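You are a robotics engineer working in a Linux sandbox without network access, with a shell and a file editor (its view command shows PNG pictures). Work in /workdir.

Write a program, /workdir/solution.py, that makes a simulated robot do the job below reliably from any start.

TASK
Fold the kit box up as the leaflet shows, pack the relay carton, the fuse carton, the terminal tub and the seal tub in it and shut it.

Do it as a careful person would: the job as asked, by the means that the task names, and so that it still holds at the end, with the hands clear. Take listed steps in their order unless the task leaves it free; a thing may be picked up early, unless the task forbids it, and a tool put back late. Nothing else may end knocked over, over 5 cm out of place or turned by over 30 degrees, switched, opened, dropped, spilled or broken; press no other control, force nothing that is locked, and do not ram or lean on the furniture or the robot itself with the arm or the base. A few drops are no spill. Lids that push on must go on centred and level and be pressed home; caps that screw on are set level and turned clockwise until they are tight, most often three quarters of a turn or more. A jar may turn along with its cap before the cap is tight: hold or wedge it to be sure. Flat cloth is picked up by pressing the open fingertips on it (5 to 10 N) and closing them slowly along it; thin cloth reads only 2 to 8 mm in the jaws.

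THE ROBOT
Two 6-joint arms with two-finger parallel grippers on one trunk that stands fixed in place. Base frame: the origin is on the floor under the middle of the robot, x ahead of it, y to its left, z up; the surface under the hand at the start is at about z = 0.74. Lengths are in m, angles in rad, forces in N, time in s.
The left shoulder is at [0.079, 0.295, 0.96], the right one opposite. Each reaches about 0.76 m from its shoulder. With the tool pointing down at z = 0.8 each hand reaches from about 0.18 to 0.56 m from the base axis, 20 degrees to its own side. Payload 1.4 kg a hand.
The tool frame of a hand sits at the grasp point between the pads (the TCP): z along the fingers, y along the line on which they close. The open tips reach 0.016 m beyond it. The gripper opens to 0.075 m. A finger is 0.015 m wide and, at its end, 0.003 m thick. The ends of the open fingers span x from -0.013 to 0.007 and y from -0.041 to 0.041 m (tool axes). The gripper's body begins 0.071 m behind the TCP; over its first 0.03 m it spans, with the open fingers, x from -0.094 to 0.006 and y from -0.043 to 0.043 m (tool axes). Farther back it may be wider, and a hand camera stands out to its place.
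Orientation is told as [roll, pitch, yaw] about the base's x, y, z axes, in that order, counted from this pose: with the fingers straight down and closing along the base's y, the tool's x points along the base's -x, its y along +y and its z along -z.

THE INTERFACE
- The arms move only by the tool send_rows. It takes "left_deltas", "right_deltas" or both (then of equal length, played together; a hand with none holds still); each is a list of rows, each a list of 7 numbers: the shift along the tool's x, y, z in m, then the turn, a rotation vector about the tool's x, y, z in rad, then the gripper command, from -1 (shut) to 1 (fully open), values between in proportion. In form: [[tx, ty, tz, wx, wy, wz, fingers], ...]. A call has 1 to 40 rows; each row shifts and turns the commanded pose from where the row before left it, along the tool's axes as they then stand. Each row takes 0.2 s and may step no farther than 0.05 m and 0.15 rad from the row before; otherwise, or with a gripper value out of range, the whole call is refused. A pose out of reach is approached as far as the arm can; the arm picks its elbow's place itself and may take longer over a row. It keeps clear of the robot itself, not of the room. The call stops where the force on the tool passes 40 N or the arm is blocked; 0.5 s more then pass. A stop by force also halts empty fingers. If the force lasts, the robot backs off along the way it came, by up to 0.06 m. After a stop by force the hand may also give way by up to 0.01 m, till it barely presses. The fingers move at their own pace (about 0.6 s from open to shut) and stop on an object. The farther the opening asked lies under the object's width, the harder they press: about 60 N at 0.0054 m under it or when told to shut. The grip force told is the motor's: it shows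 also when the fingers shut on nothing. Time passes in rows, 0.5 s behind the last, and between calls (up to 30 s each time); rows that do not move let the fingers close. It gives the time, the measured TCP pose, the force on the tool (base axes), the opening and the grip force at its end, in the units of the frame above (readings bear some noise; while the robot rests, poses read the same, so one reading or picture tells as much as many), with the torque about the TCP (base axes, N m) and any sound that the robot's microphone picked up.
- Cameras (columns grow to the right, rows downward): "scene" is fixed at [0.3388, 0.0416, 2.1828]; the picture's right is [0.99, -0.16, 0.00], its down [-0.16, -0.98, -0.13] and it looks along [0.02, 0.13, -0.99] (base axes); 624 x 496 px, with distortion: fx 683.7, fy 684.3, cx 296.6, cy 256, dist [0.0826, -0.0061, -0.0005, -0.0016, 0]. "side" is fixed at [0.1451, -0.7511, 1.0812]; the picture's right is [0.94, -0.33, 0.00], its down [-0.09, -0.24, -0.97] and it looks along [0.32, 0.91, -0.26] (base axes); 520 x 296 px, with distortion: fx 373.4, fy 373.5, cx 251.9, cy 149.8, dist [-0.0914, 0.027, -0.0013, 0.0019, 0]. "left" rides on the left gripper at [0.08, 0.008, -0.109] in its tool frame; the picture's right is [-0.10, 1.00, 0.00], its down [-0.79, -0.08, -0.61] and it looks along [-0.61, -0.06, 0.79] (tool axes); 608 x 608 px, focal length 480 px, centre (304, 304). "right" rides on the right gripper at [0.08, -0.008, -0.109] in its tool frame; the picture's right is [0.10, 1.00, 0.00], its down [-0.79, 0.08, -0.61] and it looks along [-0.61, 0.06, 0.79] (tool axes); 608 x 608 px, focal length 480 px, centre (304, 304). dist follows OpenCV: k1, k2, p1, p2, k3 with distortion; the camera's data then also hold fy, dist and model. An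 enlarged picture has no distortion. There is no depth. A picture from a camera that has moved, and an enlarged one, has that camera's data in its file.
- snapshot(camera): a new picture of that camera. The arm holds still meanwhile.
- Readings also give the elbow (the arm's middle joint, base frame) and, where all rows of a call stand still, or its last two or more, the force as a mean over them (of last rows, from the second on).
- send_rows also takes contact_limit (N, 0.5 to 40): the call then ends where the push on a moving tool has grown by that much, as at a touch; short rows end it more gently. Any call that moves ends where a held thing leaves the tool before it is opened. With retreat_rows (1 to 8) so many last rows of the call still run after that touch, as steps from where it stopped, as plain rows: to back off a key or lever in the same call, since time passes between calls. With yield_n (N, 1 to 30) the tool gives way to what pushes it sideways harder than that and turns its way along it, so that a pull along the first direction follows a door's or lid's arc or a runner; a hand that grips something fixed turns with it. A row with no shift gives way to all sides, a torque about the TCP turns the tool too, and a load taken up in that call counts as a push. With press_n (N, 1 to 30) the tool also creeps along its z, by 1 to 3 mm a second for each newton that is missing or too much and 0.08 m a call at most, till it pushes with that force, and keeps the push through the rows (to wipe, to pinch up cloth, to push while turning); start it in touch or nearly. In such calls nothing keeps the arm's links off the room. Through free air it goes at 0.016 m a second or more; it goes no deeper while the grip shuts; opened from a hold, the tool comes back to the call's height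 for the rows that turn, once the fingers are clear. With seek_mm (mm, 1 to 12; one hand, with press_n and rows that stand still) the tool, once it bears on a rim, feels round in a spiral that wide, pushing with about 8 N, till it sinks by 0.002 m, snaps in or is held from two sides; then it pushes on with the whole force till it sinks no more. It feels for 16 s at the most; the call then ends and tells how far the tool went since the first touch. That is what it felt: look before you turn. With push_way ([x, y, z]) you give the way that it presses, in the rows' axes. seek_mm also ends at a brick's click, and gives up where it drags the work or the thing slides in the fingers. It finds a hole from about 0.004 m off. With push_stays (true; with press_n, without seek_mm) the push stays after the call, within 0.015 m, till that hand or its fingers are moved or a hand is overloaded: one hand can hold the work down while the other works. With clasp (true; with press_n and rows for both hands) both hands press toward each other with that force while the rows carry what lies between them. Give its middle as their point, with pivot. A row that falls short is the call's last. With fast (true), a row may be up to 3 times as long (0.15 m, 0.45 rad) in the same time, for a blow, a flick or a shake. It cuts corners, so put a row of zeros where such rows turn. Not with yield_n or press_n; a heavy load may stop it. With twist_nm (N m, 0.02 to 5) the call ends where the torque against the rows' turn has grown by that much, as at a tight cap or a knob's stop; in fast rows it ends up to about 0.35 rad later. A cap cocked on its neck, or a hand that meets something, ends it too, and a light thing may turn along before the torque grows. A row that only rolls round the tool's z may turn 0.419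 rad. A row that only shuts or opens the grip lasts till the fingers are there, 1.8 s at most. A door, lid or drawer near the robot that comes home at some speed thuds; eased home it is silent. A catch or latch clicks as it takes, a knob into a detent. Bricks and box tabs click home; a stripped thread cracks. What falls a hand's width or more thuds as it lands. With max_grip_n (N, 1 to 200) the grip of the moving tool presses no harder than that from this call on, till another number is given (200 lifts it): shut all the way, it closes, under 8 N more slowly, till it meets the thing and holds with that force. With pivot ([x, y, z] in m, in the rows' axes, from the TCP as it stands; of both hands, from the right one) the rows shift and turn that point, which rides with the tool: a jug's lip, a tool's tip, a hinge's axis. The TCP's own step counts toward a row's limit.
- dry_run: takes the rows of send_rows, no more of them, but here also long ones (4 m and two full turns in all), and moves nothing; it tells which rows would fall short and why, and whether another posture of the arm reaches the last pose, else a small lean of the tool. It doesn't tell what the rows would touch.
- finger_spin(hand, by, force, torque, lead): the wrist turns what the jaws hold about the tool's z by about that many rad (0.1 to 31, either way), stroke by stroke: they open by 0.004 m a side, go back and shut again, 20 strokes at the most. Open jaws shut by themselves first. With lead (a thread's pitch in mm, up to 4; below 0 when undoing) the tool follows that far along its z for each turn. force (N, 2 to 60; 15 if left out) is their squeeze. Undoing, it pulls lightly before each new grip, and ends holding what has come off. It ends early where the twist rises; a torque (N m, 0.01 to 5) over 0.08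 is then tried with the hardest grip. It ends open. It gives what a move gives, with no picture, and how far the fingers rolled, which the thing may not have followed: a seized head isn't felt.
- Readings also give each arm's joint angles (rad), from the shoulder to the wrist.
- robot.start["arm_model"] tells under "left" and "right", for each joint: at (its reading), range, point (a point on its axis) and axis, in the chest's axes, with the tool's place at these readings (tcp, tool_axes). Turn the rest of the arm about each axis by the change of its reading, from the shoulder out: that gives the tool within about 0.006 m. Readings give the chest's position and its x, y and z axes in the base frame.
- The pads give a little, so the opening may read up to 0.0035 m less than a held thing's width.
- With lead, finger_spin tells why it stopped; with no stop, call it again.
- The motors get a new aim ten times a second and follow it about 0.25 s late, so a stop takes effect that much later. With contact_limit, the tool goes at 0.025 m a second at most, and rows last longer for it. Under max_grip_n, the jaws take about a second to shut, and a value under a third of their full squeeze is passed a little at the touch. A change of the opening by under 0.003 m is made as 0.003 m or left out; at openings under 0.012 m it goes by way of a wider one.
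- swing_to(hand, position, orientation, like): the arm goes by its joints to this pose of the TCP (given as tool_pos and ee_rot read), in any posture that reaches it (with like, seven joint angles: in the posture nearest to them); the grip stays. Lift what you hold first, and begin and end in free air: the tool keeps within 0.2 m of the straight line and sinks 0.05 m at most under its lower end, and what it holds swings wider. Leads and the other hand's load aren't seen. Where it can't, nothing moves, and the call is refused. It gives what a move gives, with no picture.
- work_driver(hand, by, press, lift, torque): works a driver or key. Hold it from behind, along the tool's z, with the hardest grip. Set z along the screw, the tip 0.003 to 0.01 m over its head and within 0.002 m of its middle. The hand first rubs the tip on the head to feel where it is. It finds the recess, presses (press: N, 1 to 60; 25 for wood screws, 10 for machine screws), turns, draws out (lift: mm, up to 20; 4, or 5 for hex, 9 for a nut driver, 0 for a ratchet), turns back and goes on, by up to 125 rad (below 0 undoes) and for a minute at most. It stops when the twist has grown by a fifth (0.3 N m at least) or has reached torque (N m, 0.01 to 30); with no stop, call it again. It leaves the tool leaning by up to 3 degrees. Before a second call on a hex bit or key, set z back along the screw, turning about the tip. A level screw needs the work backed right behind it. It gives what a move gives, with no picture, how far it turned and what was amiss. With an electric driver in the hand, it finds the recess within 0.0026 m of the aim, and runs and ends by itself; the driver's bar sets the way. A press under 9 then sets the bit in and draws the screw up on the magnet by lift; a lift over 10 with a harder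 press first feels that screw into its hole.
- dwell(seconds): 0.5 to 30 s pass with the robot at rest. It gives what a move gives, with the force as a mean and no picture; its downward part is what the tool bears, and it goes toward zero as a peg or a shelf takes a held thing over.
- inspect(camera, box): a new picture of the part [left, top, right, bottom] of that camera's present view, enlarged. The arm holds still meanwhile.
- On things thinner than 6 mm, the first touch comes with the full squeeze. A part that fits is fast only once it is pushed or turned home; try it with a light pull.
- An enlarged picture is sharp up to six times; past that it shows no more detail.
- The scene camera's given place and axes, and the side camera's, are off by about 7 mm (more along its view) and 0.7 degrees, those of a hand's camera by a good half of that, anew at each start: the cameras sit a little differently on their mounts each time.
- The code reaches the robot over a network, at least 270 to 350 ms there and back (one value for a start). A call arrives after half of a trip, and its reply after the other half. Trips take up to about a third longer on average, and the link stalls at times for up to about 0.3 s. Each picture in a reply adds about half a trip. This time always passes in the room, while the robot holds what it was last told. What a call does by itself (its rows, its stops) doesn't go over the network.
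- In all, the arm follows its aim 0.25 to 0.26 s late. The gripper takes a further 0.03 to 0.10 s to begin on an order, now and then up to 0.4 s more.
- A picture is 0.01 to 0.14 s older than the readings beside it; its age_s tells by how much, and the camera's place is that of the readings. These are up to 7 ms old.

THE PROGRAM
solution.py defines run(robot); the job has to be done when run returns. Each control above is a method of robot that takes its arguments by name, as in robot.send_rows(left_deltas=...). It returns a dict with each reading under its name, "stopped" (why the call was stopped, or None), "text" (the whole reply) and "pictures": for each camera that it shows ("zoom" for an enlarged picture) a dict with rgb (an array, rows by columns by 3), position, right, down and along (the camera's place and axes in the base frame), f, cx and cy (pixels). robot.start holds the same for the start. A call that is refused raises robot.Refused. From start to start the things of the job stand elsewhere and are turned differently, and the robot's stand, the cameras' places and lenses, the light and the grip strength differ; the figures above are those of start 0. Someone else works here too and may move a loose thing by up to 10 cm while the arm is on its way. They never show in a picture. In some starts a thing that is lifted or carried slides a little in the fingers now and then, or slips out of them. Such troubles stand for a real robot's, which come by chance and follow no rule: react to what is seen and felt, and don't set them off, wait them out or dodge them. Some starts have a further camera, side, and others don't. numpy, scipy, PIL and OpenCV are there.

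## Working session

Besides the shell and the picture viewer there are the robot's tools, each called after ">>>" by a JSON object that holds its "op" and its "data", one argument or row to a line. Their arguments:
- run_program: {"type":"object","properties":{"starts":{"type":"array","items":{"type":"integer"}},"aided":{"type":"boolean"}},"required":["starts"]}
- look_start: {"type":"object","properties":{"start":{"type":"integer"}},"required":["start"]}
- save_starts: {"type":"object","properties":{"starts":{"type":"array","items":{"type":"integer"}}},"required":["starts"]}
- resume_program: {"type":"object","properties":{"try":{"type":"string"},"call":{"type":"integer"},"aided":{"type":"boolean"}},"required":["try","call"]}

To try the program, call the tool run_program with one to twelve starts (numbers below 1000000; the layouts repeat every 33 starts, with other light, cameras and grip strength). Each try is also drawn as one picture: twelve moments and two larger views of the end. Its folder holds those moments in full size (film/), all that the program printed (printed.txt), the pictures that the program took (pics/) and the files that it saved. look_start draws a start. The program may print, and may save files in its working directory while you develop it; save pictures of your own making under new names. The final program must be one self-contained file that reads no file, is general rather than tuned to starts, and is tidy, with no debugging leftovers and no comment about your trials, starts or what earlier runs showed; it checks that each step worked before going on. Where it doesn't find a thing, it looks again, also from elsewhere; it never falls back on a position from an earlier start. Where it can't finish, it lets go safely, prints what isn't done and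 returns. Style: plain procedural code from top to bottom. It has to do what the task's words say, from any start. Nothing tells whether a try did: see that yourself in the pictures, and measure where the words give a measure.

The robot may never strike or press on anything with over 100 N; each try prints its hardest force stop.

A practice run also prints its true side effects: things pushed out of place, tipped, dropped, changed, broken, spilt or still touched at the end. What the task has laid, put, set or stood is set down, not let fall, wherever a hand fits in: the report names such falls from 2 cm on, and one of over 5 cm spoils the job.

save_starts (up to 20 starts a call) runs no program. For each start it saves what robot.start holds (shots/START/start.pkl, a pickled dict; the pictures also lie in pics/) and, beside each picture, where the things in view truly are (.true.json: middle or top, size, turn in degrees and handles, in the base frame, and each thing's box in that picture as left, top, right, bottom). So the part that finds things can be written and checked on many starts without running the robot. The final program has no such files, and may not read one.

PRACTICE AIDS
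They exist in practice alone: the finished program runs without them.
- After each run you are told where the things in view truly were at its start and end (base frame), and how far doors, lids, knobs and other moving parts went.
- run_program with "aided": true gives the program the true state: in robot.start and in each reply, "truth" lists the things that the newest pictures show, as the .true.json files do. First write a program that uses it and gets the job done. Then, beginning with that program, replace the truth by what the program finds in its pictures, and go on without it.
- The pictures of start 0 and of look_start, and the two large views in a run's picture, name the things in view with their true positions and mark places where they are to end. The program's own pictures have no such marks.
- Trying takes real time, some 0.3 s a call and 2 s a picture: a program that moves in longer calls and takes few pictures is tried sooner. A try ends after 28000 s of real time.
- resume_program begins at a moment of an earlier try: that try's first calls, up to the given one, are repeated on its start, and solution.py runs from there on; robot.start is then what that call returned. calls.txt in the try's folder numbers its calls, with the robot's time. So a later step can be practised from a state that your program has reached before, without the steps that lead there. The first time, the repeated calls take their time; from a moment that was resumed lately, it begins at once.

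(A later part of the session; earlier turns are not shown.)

```bash
cd /workdir; sed -n 1,290p dev/steps.py
```

```text
import core
from core import *


def step(hand, place, stance, width=0, pad=None, force=(0, 0, 0)):
    """A step in the box's axes (mm, degrees, N) as told for the right hand; the left hand's is its mirror image.

    With pad (a bearing), the place is not the middle between the tips but the tip of the finger on that side.
    """
    R = attitude(*stance)
    aside = 0 if pad is None else np.sign(R[:, 1] @ [cos(pad), sin(pad), 0]) * width / 2
    place = np.array(place) - aside * R[:, 1]
    mirror = np.diag([SIGN[hand], 1, 1])
    return Step(at(*mirror @ place, mirror @ R @ np.diag([1, SIGN[hand], 1])), width, rz(S.x[5]) @ mirror @ force)


def wait(seconds):
    note(S.robot.dwell(seconds=seconds))
    core.trace('wait')  #dev


def hold_floor(hand, x, y, press=16, stance=(-90, 0, 28), check=True):
    high = max(18, (present(hand).pose[2, 3] - TABLE) / MM)
    follow({hand: [step(hand, (x, y, z), stance) for z in (high, 18)]})
    if check:
        look_before(hand)
    follow({hand: [step(hand, (x, y, 3), stance, force=(0, 0, -f)) for f in (0, press)]}, 0.04)


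def lift_hand(hand, z=85):
    M, width, _ = present(hand)
    follow({hand: [Step(M, width), Step(shifted(M, UP * max(TABLE + z * MM - M[2, 3], 0)), width)]})


def stand_by(hand):
    lift_hand(hand)
    travel(hand, step(hand, (170, 0, 85), (-90, 0, 15)))
    anchor(hand)


def edge_point(radius, angle, bite, lean):
    """Distance out and height of a fingertip whose pad bears on the edge of a flap (mm)."""
    slope = min(lean, 90 - angle)
    return (radius * cos(angle) + 1.5 * sin(angle) - bite * sin(slope),
            1.5 + radius * sin(angle) - 1.5 * cos(angle) - bite * cos(slope))


def reached(hand):
    """Where the fingertips are, in the terms of step()."""
    return (inv(box_place()) @ core.tip(hand))[:3, 3] / MM * [SIGN[hand], 1, 1]


def prise_side(hand):
    """Lift a side wall by friction on its edge, higher each time, until it stays clear of the bench."""
    def P(x, z, force=(0, 0, 0)):
        return step(hand, (x, 0, z), (-90, 0, 6), 36, 0, force)
    name = hand[0] + 'side'
    follow({hand: [P(140, 70), P(137, 9)]})
    look_before(hand)
    for top in (27, 30, 35, 40):
        if fold(name) > 6:
            return
        top -= int(43 * sin(fold(name)))
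        follow({hand: [P(135, 0, (0, 0, -4)), P(129, 0, (-13, 0, -4))]}, 0.03, rest=2)
        lift = [P(129, min(z, top), (-13, 0, 0)) for z in range(6, top + 12, 3)]
        follow({hand: lift + [P(121, top - 3), P(121, 62), P(142, 62), P(142, 9)]}, 0.1)
        expect(name, 12, 6)
        look(hand, name)


def push_side(hand):
    def P(angle, push):
        lean = np.interp(angle, (20, 90, 150), (25, 15, 5))
        out, z = edge_point(43, angle, np.interp(angle, (5, 60, 110), (3, 7, 10)), lean)
        rise = min(lean, 90 - angle)
        return step(hand, (86.5 + out, 0, max(z, 0)), (-90, 0, lean), 36, 0, (-push * cos(rise), 0, push * sin(rise)))
    follow({hand: [step(hand, (x, 0, 0), (-90, 0, 25), 36, 0, (-f, 0, -3)) for x, f in ((139, 0), (129, 7))]}, 0.03, rest=2)
    follow({hand: [P(a, np.interp(a, (20, 45, 70, 120, 135, 150), (8, 4, 3, 3, 5, 9))) for a in range(10, 151, 10)]}, 0.035)
    wait(25)
    back = [P(a, 0) for a in range(135, 65, -15)]
    follow({hand: back + [step(hand, (108, 0, 70), (-90, 0, 15), 36, 0)]}, 0.05)
    expect(hand[0] + 'side', 85, 6)
    expect(hand[0] + 'fe', -6, 8)
    expect(hand[0] + 'be', -6, 8)


def turn_ear(hand, end, last=132):
    """Swing the front (end -1) or back (end 1) ear inward."""
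    def P(angle, z=22, push=0):
        c, s = cos(angle), sin(angle)
        stance = (min(90 - angle, 45), 10, 18) if end < 0 else (-90, -40, 20)
        return step(hand, (90 - 36 * s + 6 * c, end * (63.2 + 36 * c + 6 * s), z), stance, force=(-push * c, -push * end * s, 0))
    follow({hand: [P(-25, 80), P(-25)]})
    look_before(hand)
    follow({hand: [P(angle, push=1) for angle in np.linspace(0, last, 10)]}, 0.04)
    wait(10)
    follow({hand: [P(last - 30), P(last - 60), P(last - 65, 80)]}, 0.06)
    expect(hand[0] + ('fe' if end < 0 else 'be'), 82, 8)


def raise_side(hand):
    hold_floor(OTHER[hand], 34, 0, 20)
    if fold(hand[0] + 'side') < 10:
        prise_side(hand)
    push_side(hand)


def turn_ears(hand):
    """Swing both ears of one side inward, and look at them with the other hand's camera."""
    ears = {1: hand[0] + 'be', -1: hand[0] + 'fe'}
    hold_floor(OTHER[hand], 34, 0)
    for end, name in ears.items():
        if fold(name) < 72:
            turn_ear(hand, end)
    stand_by(hand)
    lift_hand(OTHER[hand])
    follow({OTHER[hand]: [step(OTHER[hand], (70, 0, 100), (-10, -60, 15), 75)]})
    look(OTHER[hand], *ears.values())


def stance2(camera, sideways, back):
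    """A stance from a lean to the hand's own side and a lean toward the front of the box."""
    return camera, np.arctan2(-back, sideways) / DEG, np.hypot(sideways, back)


def on_blank(name, place, **folds):
    """A point of a panel (mm, as told on the flat blank) and the panel's axes, in the box's axes, at these folds."""
    angles = S.x[FOLDS].copy()
    for key, degrees in folds.items():
        angles[NAMES.index(key) - 1] = degrees * DEG
    F = panel_frames(frame(p=(0, 0, CARD / 2)), angles)[NAMES.index(name)]
    return apply(F, np.array(place) * MM) / MM, F[:3, :3]


def posed(hand, place, R, width, force=(0, 0, 0)):
    mirror = np.diag([SIGN[hand], 1, 1])
    return Step(at(*mirror @ place, mirror @ R @ np.diag([1, SIGN[hand], 1])), width, rz(S.x[5]) @ mirror @ force)


def pinch(hand, name, place, bearing, camera, width, back_off=0, force=(0, 0, 0), **folds):
    """A step with the jaws about a panel's faces, the fingers pointing along a bearing of the flat blank."""
    point, axes = on_blank(name, (*place, 0), **folds)
    z = np.array([cos(bearing), sin(bearing), 0])
    x = camera * np.cross(UP, z)
    R = axes @ np.stack([x, np.cross(z, x), z], 1)
    return posed(hand, point - back_off * R[:, 2], R, width, force)


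def put_estimate(place):
    S.x[:2], S.x[5] = place[:2, 3], yaw_of(place) * DEG


def shift_box(hand, place):
    """Carry the pinched box to another place."""
    grip = inv(box_place()) @ present(hand).pose
    put_estimate(place)
    follow({hand: [Step(place @ grip, 0)]}, 0.05, 0.3)
    box_may_have_moved(0.003, 0.02)


def on_wall(hand, z, width):
    return step(hand, (87, 5, z), stance2(-90, 0, 8), width)


def take_wall(hand):
    travel(hand, on_wall(hand, 85, 30), on_wall(hand, 55, 30))
    look_before(hand)
    follow({hand: [on_wall(hand, 22, 30)]}, 0.08)
    set_grip(hand, 0)


def slip_under(hand, beside, under):
    follow({hand: [beside._replace(pose=shifted(beside.pose, UP * height)) for height in (0.08, 0.014)]}, 0.12)
    follow({hand: [beside, under]}, 0.04)


BESIDE_ROLL = stance2(-45, 33, -6)


def raise_front():
    """Tilt the tray by a back ear, lay the flat front panels on a finger of the other hand, and bend them up with that."""
    def on_ear(z, width, tilt=0):
        there, pivot = step('right', (-52, 63.5, z), stance2(0, 28, 0), width), box_place() @ frame(p=(0.0865, 0.0665, 0))
        return there._replace(pose=pivot @ frame(ry(tilt * DEG) @ rx(-0.2 * tilt * DEG)) @ inv(pivot) @ there.pose)

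    def under(front=0, out=0, push=0):
        R, width = rx(-0.4 * front * DEG) @ attitude(*stance2(-90, 63, 2)), np.interp(front, (0, 50), (42, 70))
        point, _ = on_blank('inner', (60 + out, -151, -1.5 - np.interp(front, (0, 75), (11, 27))), front=front, top=0, inner=0)
        point[2] = max(point[2], 5)
        return posed('left', point + np.sign(R[2, 1]) * R[:, 1] * width / 2, R, width, push * np.array([-0.3, sin(front), cos(front)]))
    travel('right', on_ear(85, 30), on_ear(58, 30))
    look_before('right')
    follow({'right': [on_ear(18, 30)]}, 0.08)
    set_grip('right', 0)
    follow({'right': [on_ear(20, 0, 9)]}, 0.05)
    slip_under('left', under(out=48), under())
    settle(['left'], 0.003, 2)
    follow({'right': [on_ear(18, 0, 4)]}, 0.05)
    set_grip('right', 26)
    follow({'right': [on_ear(62, 26, 4)]})
    hold_floor('right', 16, 8, 22, BESIDE_ROLL, False)
    follow({'left': [under(a, 0, f) for a, f in ((12, 4), (25, 4.5), (40, 3.5), (55, 3), (75, 3))]}, 0.05)
    wait(5)
    follow({'left': [under(55), under(35), under(26), under(26, 56)]}, 0.06)
    expect('front', 33, 10)
    follow({'left': [step('left', (110, -140, 70), stance2(-10, 25, 10), 30)]})
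    look('left', 'front')


def roll_point(front, top, inner, bite, lean):
    """Where a fingertip bears on the outside of the inner wall near its edge, and the slope of that contact."""
    angles = np.cumsum([front, top, inner])
    slope = min(lean, 90 - angles[2])
    y = -66.5 - cos(angles) @ [43, 6.9, 39.8] - 1.5 * sin(angles[2]) + bite * sin(slope)
    z = 1.5 + sin(angles) @ [43, 6.9, 39.8] - 1.5 * cos(angles[2]) - bite * cos(slope)
    return y, z, slope


def work(hand, goal, way, most, lag):
    """Go to a step, pushing harder and harder one way while the fingertips lag (mm). Gives whether they get there."""
    way = rz(S.x[5]) @ way
    for extra in range(0, most + 1, 2):
        follow({hand: [goal._replace(force=goal.force + extra * way)]}, 0.04, rest=2)
        if (goal.pose - tip(hand))[:3, 3] @ way < lag * MM:
            return True
    return False


ROLL = [  # front, top, inner, lean, opening, push
    (28, 7, 6, 25, 0, 4), (42, 7, 6, 25, 0, 3), (58, 6, 5, 22, 0, 2.5), (75, 6, 5, 18, 14, 2.5), (90, 8, 7, 12, 24, 3),
    (92, 18, 14, 8, 32, 7), (92, 32, 12, 6, 36, 6), (92, 48, 10, 6, 42, 5), (92, 68, 9, 10, 46, 5), (91, 85, 12, 14, 46, 8)]
FOLD_DOWN = [  # height of the outer fingertip, opening, lean, downward push
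    (35, 39, 14, 6), (28, 39, 8, 8), (24, 37, 3, 6), (20, 31, 0, 4), (17, 24, 0, 2), (17, 18, 0, 0)]


def roll_front(hand):
    """Push the front wall upright and on over its top, till the inner wall lies level over the tray."""
    def P(front, top, inner, lean, width=0, push=0, off=0, x=29):
        y, z, slope = roll_point(*np.maximum([front, top, inner], [fold('front'), fold('top'), fold('inner')]), 13, lean - 10)
        return step(hand, (x, y - 3 * max(cos(slope), 0) - off, max(z, 3)), stance2(0, 30 - 0.5 * lean, lean), width, 90,
                    (0, push * cos(slope), push * sin(slope)))
    beside = P(0, 0, 0, 20, off=22, x=150)
    follow({hand: [beside._replace(pose=shifted(beside.pose, UP * 0.03)), P(0, 0, 0, 22, off=22, x=90), P(0, 0, 0, 25, off=18)]})
    look_before(hand)
    if fold('front') < 15:
        raise Lost('the front wall lies flat')
    follow({hand: [P(0, 0, 0, 25)] + [P(*row) for row in ROLL[:6] if row[0] > fold('front')]}, 0.04)
    if not work(hand, P(*ROLL[6]), [0, 1, 0], 6, 10):
        return False
    follow({hand: [P(*row) for row in ROLL[7:]]}, 0.04)
    return work(hand, P(*ROLL[-1]), -UP, 6, 6) and reached(hand)[1] > -72


def on_front(hand, z, width, lean=0, down=0, back=0, y=-68):
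    """The outer finger on the outside of the front wall."""
    return step(hand, (30, y, z), stance2(0, 30 - 0.5 * max(lean, 0), lean), width, -90, (0, back, -down))


def straddle_front(hand):
    """Stand a front wall that is curled already upright with the outer finger, the inner one over the inner wall."""
    def P(front, off=0, up=0, push=0):
        point, _ = on_blank('front', (30, -100, -1.5), front=front)
        return on_front(hand, point[2] + up, 48, 28, back=push, y=point[1] - off)
    follow({hand: [P(fold('front'), 20, 60), P(fold('front'), 20)]})
    follow({hand: [P(front, push=2.5) for front in np.linspace(fold('front'), 90, 4)]}, 0.04)
    return True


def fold_down(hand):
    """Press the inner wall down into the tray with the inner finger, while the outer one backs the front wall."""
    return all(work(hand, on_front(hand, z, width, lean, down, 3), -UP, 16, 5) for z, width, lean, down in FOLD_DOWN)


def lock_front(hand):
    """Squeeze the inner wall to the front wall, then ease the grip while the other hand presses the tabs home."""
    def about(z, back, width=0):
        return step(hand, (30, -60 - (z > 20) * 3, z), stance2(0, 30, back), width)

    def on_top(z, push=0):
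        return step(other, (52, -62, z), stance2(-80, 36, 0), force=(0, 0, -push))
    other = OTHER[hand]
    for k in range(3):
        set_grip(hand, 0, max_grip_n=200)
        for back in (3, 6, 9, 12):
            follow({hand: [about(17, back)]}, 0.03, 0.2, rest=2)
            if S.now[hand + '_gripper_width'] < 0.0115:
                break
        if S.now[hand + '_gripper_width'] < 0.006:
            break
        follow({hand: [about(17, 0)]}, 0.03, 0.2)
```

```bash
cd /workdir; sed -n 290,536p dev/steps.py
```

```text
        follow({hand: [about(17, 0)]}, 0.03, 0.2)
        if k == 0:
            follow({other: [step(other, (x, 14, z), BESIDE_ROLL) for x, z in ((33, 3), (56, 60))] + [on_top(62), on_top(56)]}, 0.1)
            settle([other], 0.0015, 2)
        for squeeze in (16, 10, 6):
            follow({other: [on_top(47), on_top(47, 6)]}, 0.03)
            follow({hand: [about(17, 0)]}, rest=4, max_grip_n=squeeze)
            follow({other: [on_top(46, 20)]}, rest=5)
            if 'click' in S.heard:
                break
        follow({other: [on_top(47), on_top(57)]})
        if 'click' in S.heard:
            break
        set_grip(hand, 20)
    if S.width[other] == 0 and reached(other)[2] > 30:
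        follow({other: [step(other, (90, -62, 85), stance2(-80, 36, 0))]})
    return 'click' in S.heard


def fold_front(hand='left'):
    S.heard = ''
    hold_floor(OTHER[hand], 33, 14, 20, BESIDE_ROLL)
    folds = {'front': 45}
    if (straddle_front if fold('top') + fold('inner') > 85 else roll_front)(hand):
        folds = {'front': 52, 'top': 54, 'inner': max(fold('inner'), 4)}
        if fold_down(hand):
            folds = {'front': 90, 'top': 84, 'inner': 95} if lock_front(hand) else {'front': 52, 'top': 52, 'inner': 56}
    M, width, _ = present(hand)
    follow({hand: [Step(M, width), Step(M, max(width, 36)), Step(shifted(M, rz(S.x[5]) @ [0, -0.015, 0.05]), max(width, 36))]},
           0.06, max_grip_n=200)
    for name, degrees in folds.items():
        expect(name, degrees, 2 if 'click' in S.heard else 6)
    for name in ('rside', 'lside', 'rfe', 'lfe') * ('click' in S.heard):
        expect(name, 90, 1.5)


def raise_lid(place):
    def under(back=0, lid=0, out=0, push=0):
        angle = back + lid
        point, _ = on_blank('lid', (96 + out, np.interp(angle, (30, 90), (168, 196)), -1.5), back=back, lid=lid)
        point += [0, 7 * sin(angle), -18 * max(cos(angle), 0)]
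        point[2] = max(point[2], 4)
        return step('right', point, stance2(-90, 52, 12), 0, force=(0, -push * sin(angle), push * cos(angle)))
    take_wall('left')
    follow({'left': [on_wall('left', 57, 0)]}, 0.05)
    shift_box('left', place)
    slip_under('right', under(out=45), under())
    follow({'left': [on_wall('left', 26, 0)]}, 0.05)
    set_grip('left', 30)
    follow({'left': [on_wall('left', 70, 30)]})
    hold_floor('left', 32, -12, 18, stance2(20, 26, 14), False)
    follow({'right': [under(b, 5, 0, f) for b, f in ((10, 3), (20, 3), (35, 2), (50, 1.5), (65, 1.5), (80, 1.5), (92, 2))]}, 0.05)
    follow({'right': [under(91, a, 0, f) for a, f in ((15, 4), (28, 4), (40, 3))]}, 0.05)
    wait(10)
    follow({'right': [under(b, a) for b, a in ((75, 30), (60, 24), (45, 15))] + [under(42, 12, 45)]}, 0.06)
    expect('back', 48, 6)
    expect('lid', 20, 6)


def sloped(slope):
    """The folds of back wall and lid when the lid is drawn from its rest to this slope."""
    extra = slope - fold('back') - fold('lid')
    return {'back': fold('back') + 0.6 * extra, 'lid': fold('lid') + 0.4 * extra}


def take_lid(hand, name, place, bearing, upright=86):
    """Put the open jaws about a panel of the leaning lid, draw the lid upright with them and shut them."""
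    def P(slope, width, back_off=0):
        there, held = (pinch(hand, name, place, bearing, 1, width, **sloped(s), **{name: 0}).pose for s in (slope, upright))
        R = rz(-SIGN[hand] * 0.45 * (upright - slope) * DEG) @ held[:3, :3]
        return Step(frame(R, there[:3, 3] - back_off * MM * R[:, 2]), width)
    leaning = fold('back') + fold('lid')
    follow({hand: [P(leaning - 2, 60, 55)]})
    look_before(hand)
    follow({hand: [P(leaning - 2, 60), P((leaning + upright) / 2, 44), P(upright, 16)]}, 0.07)
    set_grip(hand, 0)
    for panel, degrees in sloped(upright).items():
        expect(panel, degrees, 2)


def on_wing(hand, wing, width=0, back_off=0):
    return pinch(hand, 'rwing', (100, 176), 204, 1, width, back_off, **sloped(86), rwing=wing)


def on_flap(hand, width=0, back_off=0, flap=0, slope=86, place=(52, 220), bearing=215):
    return pinch(hand, 'flap', place, bearing, 1, width, back_off, **sloped(slope), flap=flap)


def astride(hand, x, front, width, push=0):
    """The jaws astride the upright lid's side edge, the front pad this far before the lid."""
    middle, _ = on_blank('lid', (x, 164, front - width / 2), **sloped(86))
    there = posed(hand, middle, np.eye(3), width, (-push, 0, 0))
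    return there._replace(pose=frame(on_wing(hand, 0).pose[:3, :3], there.pose[:3, 3]))


def twist_wing(hand, last=113):
    """Pinch a wing and twist it inward as far as the hand can."""
    follow({hand: [on_wing(hand, 0, 40, 45), on_wing(hand, 0, 40), on_wing(hand, 0, 14)]}, 0.08)
    set_grip(hand, 0)
    follow({hand: [on_wing(hand, a) for a in np.linspace(0, last, 9)]}, 0.05, 0.4, rest=15)
    follow({hand: [on_wing(hand, a) for a in (96, 80, 64)]}, 0.05, 0.4)
    set_grip(hand, 24)
    follow({hand: [on_wing(hand, 64, 24, 36), on_wing(hand, 34, 30, 38), astride(hand, 130, 22, 38)]}, 0.08)


def lay_wing_over(hand):
    """Slide the jaws over the lid's edge, so that they lay the wing over against the lid. Gives whether they get there."""
    follow({hand: [astride(hand, 130, 22, 38), astride(hand, 104, 22, 38)]}, 0.08)
    settle([hand], 0.0015, 3)
    follow({hand: [astride(hand, 92, 22, 38), astride(hand, 79, 22, 38, 1.5)]}, 0.03)
    follow({hand: [astride(hand, 70, 22, 30, 2), astride(hand, 50, 22, 26, 2.5)]}, 0.03, rest=2)
    there = reached(hand)[0] < 68
    if there:
        settle([hand], 0.004, 2)
        follow({hand: [astride(hand, 48, 11, 12.5, 1)]}, 0.03)
        wait(5)
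    follow({hand: [astride(hand, 50, 38, 42), astride(hand, 100, 38, 56), astride(hand, 132, 38, 56)]}, 0.05)
    return there


def fold_wing(hand):
    name = hand[0] + 'wing'
    twist_wing(hand)
    for _ in range(3):
        there = lay_wing_over(hand)
        expect(name, 92, 5)
        look('scene', name)
        if there and fold(name) > 82:
            return


def hand_over_flap(hand, back_off, **grasp):
    follow({hand: [on_flap(hand, 30, back_off, **grasp), on_flap(hand, 30, 0, **grasp), on_flap(hand, 14, 0, **grasp)]}, 0.08)
    set_grip(hand, 0)
    set_grip(OTHER[hand], 30)
    follow({OTHER[hand]: [on_flap(OTHER[hand], 30, 70)]}, 0.08)


def fold_flap(hand, last=120):
    def P(flap, slope, width=0, back_off=0):
        return on_flap(hand, width, back_off, flap, slope, (50, 257), 229)
    follow({hand: [P(a, np.interp(a, (0, 20, 120), (86, 80, 41))) for a in np.linspace(0, last, 12)]}, 0.05, 0.4)
    wait(8)
    follow({hand: [P(last * 0.8, 54), P(last * 0.58, 64)]}, 0.05, 0.4)
    set_grip(hand, 18)
    follow({hand: [P(last * 0.58, 64, 18, 50)]}, 0.06)
    expect('flap', 0.58 * last, 8)
    expect('back', 41, 6)
    expect('lid', 20, 6)


def fold_wings_and_flap():
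    hold_floor('left', 32, -12, 18, stance2(20, 26, 14))
    take_lid('right', 'flap', (52, 220), 215)
    lift_hand('left')
    follow({'left': [step('left', (170, 0, 100), (-60, 0, 40))]})
    fold_wing('left')
    hand_over_flap('left', 62)
    fold_wing('right')
    hand_over_flap('right', 38, place=(50, 257), bearing=229)
    follow({'left': [step('left', (170, 0, 120), (-20, 0, 40))]})
    hold_floor('left', 36, -12, 18, stance2(20, 27, 14), False)
    fold_flap('right')


def on_lid(hand, back, lid, push=0, x=60, along=75, clear=0):
    slope = back + lid
    point, axes = on_blank('lid', (x, 109.8 + along, -1.5 - clear - np.interp(slope, (100, 180), (7, 2))), back=back, lid=lid)
    return step(hand, point, stance2(-90, np.interp(slope, (100, 180), (52, 35)), 12), force=push * axes[:, 2])


def on_corner(hand, gape, flap, wider=0, above=0, push=0):
    """The open jaws astride the fold between lid and flap, one fingertip on each."""
    folds = {'back': 90, 'lid': 90 - gape, 'flap': flap}
    upper, _ = on_blank('lid', (20, 208, -1.5), **folds)
    lower, axes = on_blank('flap', (20, 254, -1.5), **folds)
    across = upper - lower
    return step(hand, (upper + lower) / 2 + UP * above, stance2(0, 18, np.arctan2(across[2], across[1]) / DEG),
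                np.linalg.norm(across) + wider, force=push * axes[:, 2] - 1.2 * UP * (above == 0))


def spread_walls():
    """Push the side walls outward, as far as their ears let them, to make room for the wings."""
    def both(*steps):
        return {hand: [step(hand, (x, -18, z), stance2(-90, 12, 6), force=(push, 0, 0)) for x, z, push in steps] for hand in HANDS}
    follow(both((73, 85, 0), (73, 58, 0)))
    for hand in HANDS:
        look_before(hand)
    follow(both((73, 33, 0), (79, 33, 0), (79, 33, 5)), 0.04, rest=6)
    follow(both((76, 33, 0), (76, 58, 0), (110, 85, 0)), 0.06)


def on_roll(z, width, y=-63, back=0):
    return step('left', (45, y, z), stance2(0, 12, back), width)


def swing_lid():
    """Push the lid over, while the other hand holds the box at first. Gives whether its wings go in between the walls."""
    back, lid = fold('back'), fold('lid')
    follow({'left': [on_roll(85, 34), on_roll(60, 34)],
            'right': [on_lid('right', back, lid, x=140, clear=15), on_lid('right', back, lid, clear=15)]}, 0.1)
    look_before('left')
    follow({'left': [on_roll(32, 34)]}, 0.06)
    set_grip('left', 0)
    follow({'right': [on_lid('right', b, a, f) for b, a, f in ((back, lid, 0), (60, 22, 0.5), (75, 25, 0.8), (86, 27, 1))]}, 0.05)
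    set_grip('left', 30)
    follow({'left': [on_roll(56, 30, back=15), on_roll(60, 30, -115, 15)]}, 0.1)
    follow({'right': [on_lid('right', 90, a, 2.2) for a in (36, 47, 59)]}, 0.05, rest=2)
    lag = (reached('right') - on_blank('lid', (60, 184.8, -5), back=90, lid=59)[0]) @ [0, sin(31), cos(31)]
    expect('back', 90, 1)
    expect('lid', 59 - 0.76 * lag, 5)
    box_may_have_moved(0.003, 0.03)
    if look('left', 'lid') and fold('lid') > 50:
        return True
    way = [on_lid('right', b, a) for b, a in ((90, 42), (80, 30), (60, 24))]
    follow({'right': way + [on_lid('right', 49, 23, x=x, clear=15) for x in (60, 140)]}, 0.05)
    expect('back', 49, 5)
    expect('lid', 23, 5)
    return False


def tuck_flap():
    """Bend the flap in behind the front wall, with a finger behind the box, and press the lid down."""
    def behind(x, y, z, push=0):
        return step('right', (x, y, z), stance2(-72, 46, -7), force=(0, -push, 0))

    def pressing(gape, width, lean, push=0):
        point, _ = on_blank('lid', (20, 208, -1.5), back=90, lid=90 - gape)
        return step('left', point, stance2(0, 18, lean), width, 90, (0, 0, -push))
    follow({'right': [on_lid('right', 90, 59, 2.2)]}, 0.05)
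    settle(['right'], 0.003, 2)
    follow({'left': [on_roll(125, 40, -115, 10), on_corner('left', 32, 70, 6, 25), on_corner('left', 32, 70, 6, 4)]}, 0.1)
    follow({'left': [on_corner('left', 26, 70, 4)]}, 0.04)
    follow({'right': [on_lid('right', 90, 58, clear=15), behind(70, 92, 75), behind(40, 92, 14), behind(-8, 88, 10)]}, 0.1)
    follow({'right': [behind(-8, 75, 10)]}, 0.03)
    tuck = (25, 80, 1.2), (25, 90, 2.7), (25, 100, 4.2), (24, 108, 5.2), (17, 108, 5.2), (11, 104, 4.5)
    follow({'left': [on_corner('left', gape, flap, push=f) for gape, flap, f in tuck],
            'right': [behind(-8, 75, 10, max(f - 2, 0)) for _, _, f in tuck]}, 0.02)
    follow({'left': [pressing(10, 35, 20, 2), pressing(6, 32, 10, 3), pressing(0, 31, 0, 4), pressing(0, 31, 0, 6)],
            'right': [behind(-8, y, 10) for y in (75, 75, 80, 88)]}, 0.03)
    wait(10)
    follow({'left': [pressing(0, 31, 0), pressing(25, 31, 0)], 'right': [behind(20, 92, 14), behind(60, 92, 60)]}, 0.03)
    for name, degrees in (('back', 88), ('lid', 92), ('flap', 86)):
        expect(name, degrees, 4)
    stand_by('right')
    follow({'left': [step('left', (130, -20, 85), stance2(-10, 22, 5), 75)]})
    look('left', 'lid', 'back')
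```

```bash
cd /workdir; cat dev/items.py
```

```text
import core
from core import *
from steps import *

# ---------------------------------------------------------------- the things to pack

Item = collections.namedtuple('Item', 'size round hue spot')
Sighting = collections.namedtuple('Sighting', 'centre yaw size misfit')
ITEMS = {  # size (mm); hue as a range of bearings and a least distance from the bench's; place in the box (mm)
    'relay carton': Item((46, 34, 30), False, (90, 140, 0.33), (-40, 24)),
    'fuse carton': Item((55, 32, 20), False, (-90, -53, 0.6), (-38, -21)),
    'terminal tub': Item((40, 40, 26), True, (-165, -120, 0.42), (46, 22)),
    'seal tub': Item((36, 36, 22), True, (-53, -12, 0.85), (20, -21)),
}
BEARINGS = np.stack([cos(np.arange(0, 360, 10)), sin(np.arange(0, 360, 10))], 1)


def item_points(name, centre, yaw, size):
    """Points on the edges of a thing that lies with this length, width and height."""
    if ITEMS[name].round:
        points = np.array([(*b, z) for b in BEARINGS for z in (-1, 1)])
        points = points if size == ITEMS[name].size else points[:, [0, 2, 1]]
    else:
        points = np.array([(x, y, z) for x in (-1, -0.5, 0, 0.5, 1) for y in (-1, 0, 1) for z in (-1, 1)])
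    return points * size * MM / 2 @ rz(yaw).T + centre


def fit_item(name, picture, C, pixels, floor):
    """Fit a thing's outline, upright or toppled, to the hull of these pixels."""
    seen = (pixels @ BEARINGS.T).max(0) + 0.5
    middle = (pixels.max(0) + pixels.min(0)) / 2
    ray = C[:3, :3] @ np.r_[(middle - [picture['cx'], picture['cy']]) / picture['f'], 1]
    length, width, height = ITEMS[name].size
    best = Sighting(None, 0, None, np.inf)
    for size in dict.fromkeys([(length, width, height), (length, height, width), (width, height, length)]):
        z = floor + size[2] * MM / 2
        start = C[:3, 3] + ray * (z - C[2, 3]) / ray[2]
        scale = (start - C[:3, 3]) @ C[:3, 2] / picture['f'] / MM

        def miss(v):
            outline = project(picture, C, item_points(name, [v[0], v[1], z], v[2], size))
            return ((outline @ BEARINGS.T).max(0) - seen) * scale - 0.6
        for yaw in np.arange(0, 180, 45) * DEG if size[0] != size[1] else [0]:
            v = np.r_[start[:2], yaw]
            for soft in (8, 4, 2, 1, 1, 1):
                r = miss(v)
                J = np.stack([(miss(v + d) - r) / d.sum() for d in np.diag([1e-4, 1e-4, 1e-2])], 1)
                weight = 1 / (1 + (np.maximum(r, 0) / max(soft, scale)) ** 2)
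                v -= np.linalg.solve((J.T * weight) @ J + np.diag([1, 1, 50]), (J.T * weight) @ r)
            misfit = np.sqrt(np.mean(np.minimum(miss(v), 6) ** 2)) + (0 if size[2] == height else 1.2 + 0.5 * scale)
            if misfit < best.misfit:
                best = Sighting(np.r_[v[:2], z], v[2], size, misfit)
    return best


def sight_item(name, camera, picture, worst=3.0):
    """Where the picture shows a thing on the bench or in the box, or None."""
    _, red, blue, light = hues(camera, picture)
    C = camera_pose(camera, picture, S.x)
    low, high, least = ITEMS[name].hue
    bearing, strength = np.arctan2(blue + 0.18, red + 0.25) / DEG, np.hypot(blue + 0.18, red + 0.25)
    mask = ((bearing > low) & (bearing < high) & (strength > least) & (light > 0.08)).astype(np.uint8)
    pixel = picture['f'] * MM / (C[2, 3] - TABLE)
    if pixel > 1:
        mask = cv2.morphologyEx(mask, cv2.MORPH_OPEN, np.ones((3, 3)))
    ground = (bench_mask(red, blue, light) | card_mask(red, blue, light))
    count, labels = cv2.connectedComponents(cv2.dilate(mask, np.ones((int(12 * pixel) | 1,) * 2)))
    areas = np.bincount(labels[mask > 0], minlength=count)
    best = None
    for k in np.argsort(-areas)[:5]:
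        if areas[k] > 40 * pixel ** 2:
            pixels = cv2.convexHull(np.argwhere((labels == k) & (mask > 0))[:, ::-1].astype(np.int32))[:, 0]
            around = (pixels.max(0) + pixels.min(0)) / 2 + 0.9 * np.ptp(pixels, axis=0).max() * BEARINGS
            found = fit_item(name, picture, C, pixels.astype(float), TABLE + 0.001)
            if found.misfit < worst and sample(ground * 1.0, around).mean() > 0.3 and np.hypot(*found.centre[:2]) < 0.95:
                best, worst = found, found.misfit
    return best


def sightings(name):
    """Look for a thing where it was last seen, then all over the bench: from above, then with the hands' cameras."""
    def from_hand(point):
        hand = 'left' if point[1] > 0 else 'right'
        found = sight_item(name, hand, look_out(hand, np.array(point)))
        withdraw(hand)
        return found
    side = -np.sign(ITEMS[name].spot[0])
    if name in S.items:
        last = S.items[name].centre
        found = sight_item(name, 'scene', take_close(last, 0.15), 5.5)
        if found and (found.misfit < 3 or np.linalg.norm(found.centre - last) < 0.015 and packed(name)):
            yield found
        yield from_hand(last)
    for y in (0.3, 0, -0.3):
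        yield sight_item(name, 'scene', take_close((0.43, side * y, TABLE), 0.3))
    for x, y in ((0.28, 0.34), (0.42, 0.44), (0.44, 0.18), (0.28, 0.12)):
        yield from_hand((x, side * y, TABLE))
        yield from_hand((x, -side * y, TABLE))


def find_item(name):
    found = next(filter(None, sightings(name)), None)
    core.report(name, found)  #dev
    if not found:
        raise Unfinished('the %s is nowhere to be seen' % name)
    S.items[name] = found
    return found


def obstacles(but):
    """Points on the box and on the other things."""
    rim = rim_in_room(panel_frames(box_pose(), S.x[FOLDS]))
    things = [item_points(name, *seen[:3]) for name, seen in S.items.items() if name != but]
    return cKDTree(np.vstack([rim[rim[:, 2] > TABLE + 0.008], *things, [9, 0, 0]]))


Grasp = collections.namedtuple('Grasp', 'hand turn tilt roll span')


def on_item(grasp, centre, yaw, width, height=0.0):
    """The jaws about a thing that lies here; the hand is turned from its length, then leant along and across the pads."""
    R = attitude(yaw / DEG + grasp.turn) @ ry(-grasp.tilt * DEG) @ rx(grasp.roll * DEG)
    tcp = np.r_[centre[:2], TABLE + 0.02 + height - 0.016 * (1 - cos(grasp.tilt))]
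    return Step(frame(R, tcp + 0.016 * R[:, 2]), width)


def awkwardness(grasp, centre, yaw, spare, near):
    """A cost for the arm's limits and for what the hand would come close to, with its jaws this much wider than the thing."""
    width = min(grasp.span + spare, 75)
    low, high = (on_item(grasp, centre, yaw, width, h).pose for h in (0, 0.06))
    room = min(joint_room(grasp.hand, low), joint_room(grasp.hand, high))
    if room < 0.08:
        return np.inf
    points = hand_points(low, width)
    gap = min(near.query(points, distance_upper_bound=0.02)[0].min(), room_gap(points) - 0.012, 0.02)
    return 200 * max(0.35 - room, 0) + 0.2 * ((0.02 - gap) / MM) ** 2 if gap > -0.005 else np.inf


def choose_grasp(name, hands, for_packing):
    """The best way to take a thing, or None. For packing, the hand is nearly upright and takes a carton by its sides."""
    centre, yaw, size, _ = S.items[name]
    near, best = obstacles(name), (np.inf, None)
    turns = range(0, 360, 30 if size[0] == size[1] else 180 if for_packing else 90)
    spans = {turn: size[0] if turn % 180 else size[1] for turn in turns}
    options = [(abs(tilt) + 3 * abs(roll) + 25 * hands.index(hand) + 4 * (spans[turn] - size[1]),
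                Grasp(hand, turn, tilt, roll, spans[turn])) for hand in hands for turn in turns
               for tilt in (range(-8, 17, 8) if for_packing else range(-24, 41, 8)) for roll in (0, -8, 8, -16, 16)]
    for cost, grasp in sorted(options):
        if cost < best[0]:
            best = min(best, (cost + awkwardness(grasp, centre, yaw, 24, near), grasp), key=lambda b: b[0])
    return best[1]


def holding(grasp):
    return abs(S.now[grasp.hand + '_gripper_width'] / MM - grasp.span) < 6


def pick(name, grasp):
    """Take a thing up gently. Gives whether the hand has it."""
    hand = grasp.hand
    centre, yaw, size, _ = S.items[name]
    travel(hand, on_item(grasp, centre, yaw, 75, 0.06))
    found = sight_item(name, hand, take(hand))
    core.report(name, found)  #dev
    if not found or np.linalg.norm(found.centre - centre) > 0.025 or found.size != size:
        return False
    centre, yaw = found.centre, yaw + wrap(2 * (found.yaw - yaw)) / 2 * (size[0] != size[1])
    S.items[name] = found._replace(yaw=yaw)
    if min(joint_room(hand, on_item(grasp, centre, yaw, 0, h).pose) for h in (0, 0.04)) < -0.1:
        return False
    follow({hand: [on_item(grasp, centre, yaw, min(grasp.span + 24, 75), h) for h in (0.04, 0)]}, 0.06)
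    settle([hand], 0.002, 2)
    set_grip(hand, 0, max_grip_n=8)
    wait(0.5)
    follow({hand: [on_item(grasp, centre, yaw, 0, 0.02)]}, 0.06)
    return holding(grasp)


def put(name, grasp, centre, yaw, floor):
    """Set the held thing down and draw the hand up from it."""
    hand, size = grasp.hand, S.items[name].size
    follow({hand: [on_item(grasp, centre, yaw, 0, floor + h) for h in (0.012, 0)]}, 0.04, rest=2)
    wide = S.now[hand + '_gripper_width'] / MM + 9
    set_grip(hand, wide, max_grip_n=200)
    follow({hand: [on_item(grasp, centre, yaw, wide, 0.07)]}, 0.06)
    S.items[name] = Sighting(np.r_[centre[:2], TABLE + floor + size[2] * MM / 2], yaw, size, 0)


def own_hand(name):
    return 'left' if ITEMS[name].spot[0] < 0 else 'right'


def in_the_way(points, places):
    """Whether a thing at these points would meet the box or the hands that work on it at any of these places."""
    x, y = np.array([apply(inv(B), points)[..., :2].T / MM for B in places]).swapaxes(0, 1)
    return ((abs(x) < 225) & (y > -225) & (y < 335) | (abs(x - 200) < 100) & (abs(y - 200) < 95)).any(0)


def parking_spot(name, grasp, places, spots):
    """The nearest of these spots that is within easy reach and out of the way, with the turn of the thing there."""
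    hand, centre, near = grasp.hand, S.items[name].centre, obstacles(name)
    spots = spots[(spots[:, 0] > S.edge + 0.05) & (stand_gaps(spots) > 0.08)]
    spots = spots[~in_the_way(spots + [0, SIGN[hand] * 0.015, 0], places) & (near.query(spots)[0] > 0.06)]
    spread = np.linalg.norm(spots - SHOULDER[hand] * [1, 1, 0] - TABLE * UP, axis=1)
    for spot in spots[np.argsort(abs(spread - 0.35) + 0.4 * np.linalg.norm(spots - centre, axis=1))][:60]:
        turned = np.arctan2(*(SHOULDER[hand] - spot)[1::-1]) - grasp.turn * DEG
        if awkwardness(grasp, spot, turned, 9, near) < 30:
            return spot, turned
    return None


def set_aside(name, places):
    """Set a thing on a free spot of the bench, within easy reach and clear of these places of the box."""
    grasp = choose_grasp(name, [own_hand(name), OTHER[own_hand(name)]], False)
    if not grasp:
        raise Unfinished('the %s is out of reach' % name)
    hand, centre, near = grasp.hand, S.items[name].centre, obstacles(name)
    level = grasp._replace(roll=0)
    parking = parking_spot(name, level, places, free_spots('scene', take('scene')))
    for y in (0.38, 0.5):
        parking = parking or parking_spot(name, level, places, free_spots(hand, look_out(hand, [0.4, -SIGN[hand] * y, TABLE])))
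    if not parking:
        raise Unfinished('there is no room for the %s' % name)
    spot, turned = parking
    core.trace('aside %s %s to %s' % (name, grasp, spot))  #dev
    if pick(name, grasp):
        crowded = near.query(np.linspace(centre, spot, 30))[0].min() < 0.045
        height = 0.045 if crowded else 0.02
        travel(hand, on_item(grasp, *S.items[name][:2], 0, height), on_item(level, spot, turned, 0, height), speed=0.12)
        if holding(grasp):
            put(name, level, spot, turned, 0)
    set_grip(hand, 60, max_grip_n=200) if S.width[hand] == 0 else None
    withdraw(hand)


def make_room(places):
    """Set aside the things that are in the way at these places of the box."""
    withdraw(*HANDS)
    for _ in range(12):
        blocking = [name for name in ITEMS if in_the_way(find_item(name).centre, places)]
        if not blocking:
            return
        set_aside(min(blocking, key=lambda n: np.linalg.norm(S.items[n].centre - SHOULDER[own_hand(n)])), places)
    raise Unfinished('the bench could not be cleared')


def packed(name):
    x, y, _ = apply(inv(box_place()), S.items[name].centre) / MM
    return abs(x) < 70 and abs(y) < 48


def pack(name):
    hand = own_hand(name)
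    grasp = choose_grasp(name, [hand], True)
    core.trace(str(grasp))  #dev
    if not grasp:
        return set_aside(name, [box_place()])
    if pick(name, grasp):
        level = grasp._replace(roll=0)
        yaw = S.x[5] + ((180 if hand == 'left' else 0) - grasp.turn) * DEG
        beside, spot = (at(*p, 0, np.eye(3))[:3, 3] for p in ((SIGN[hand] * 150, 0), ITEMS[name].spot))
        travel(hand, on_item(grasp, *S.items[name][:2], 0, 0.045), on_item(level, beside, yaw, 0, 0.045),
               on_item(level, beside, yaw, 0, 0.055), on_item(level, spot, yaw, 0, 0.055), speed=0.12)
        if holding(grasp) and look(hand):
            put(name, level, at(*ITEMS[name].spot, 0, np.eye(3))[:3, 3], yaw, CARD)
        elif holding(grasp):
            follow({hand: [on_item(level, beside, yaw, 0, 0.055)]})
            put(name, level, beside, yaw, 0)
    set_grip(hand, 60, max_grip_n=200) if S.width[hand] == 0 else None
    withdraw(hand)
```

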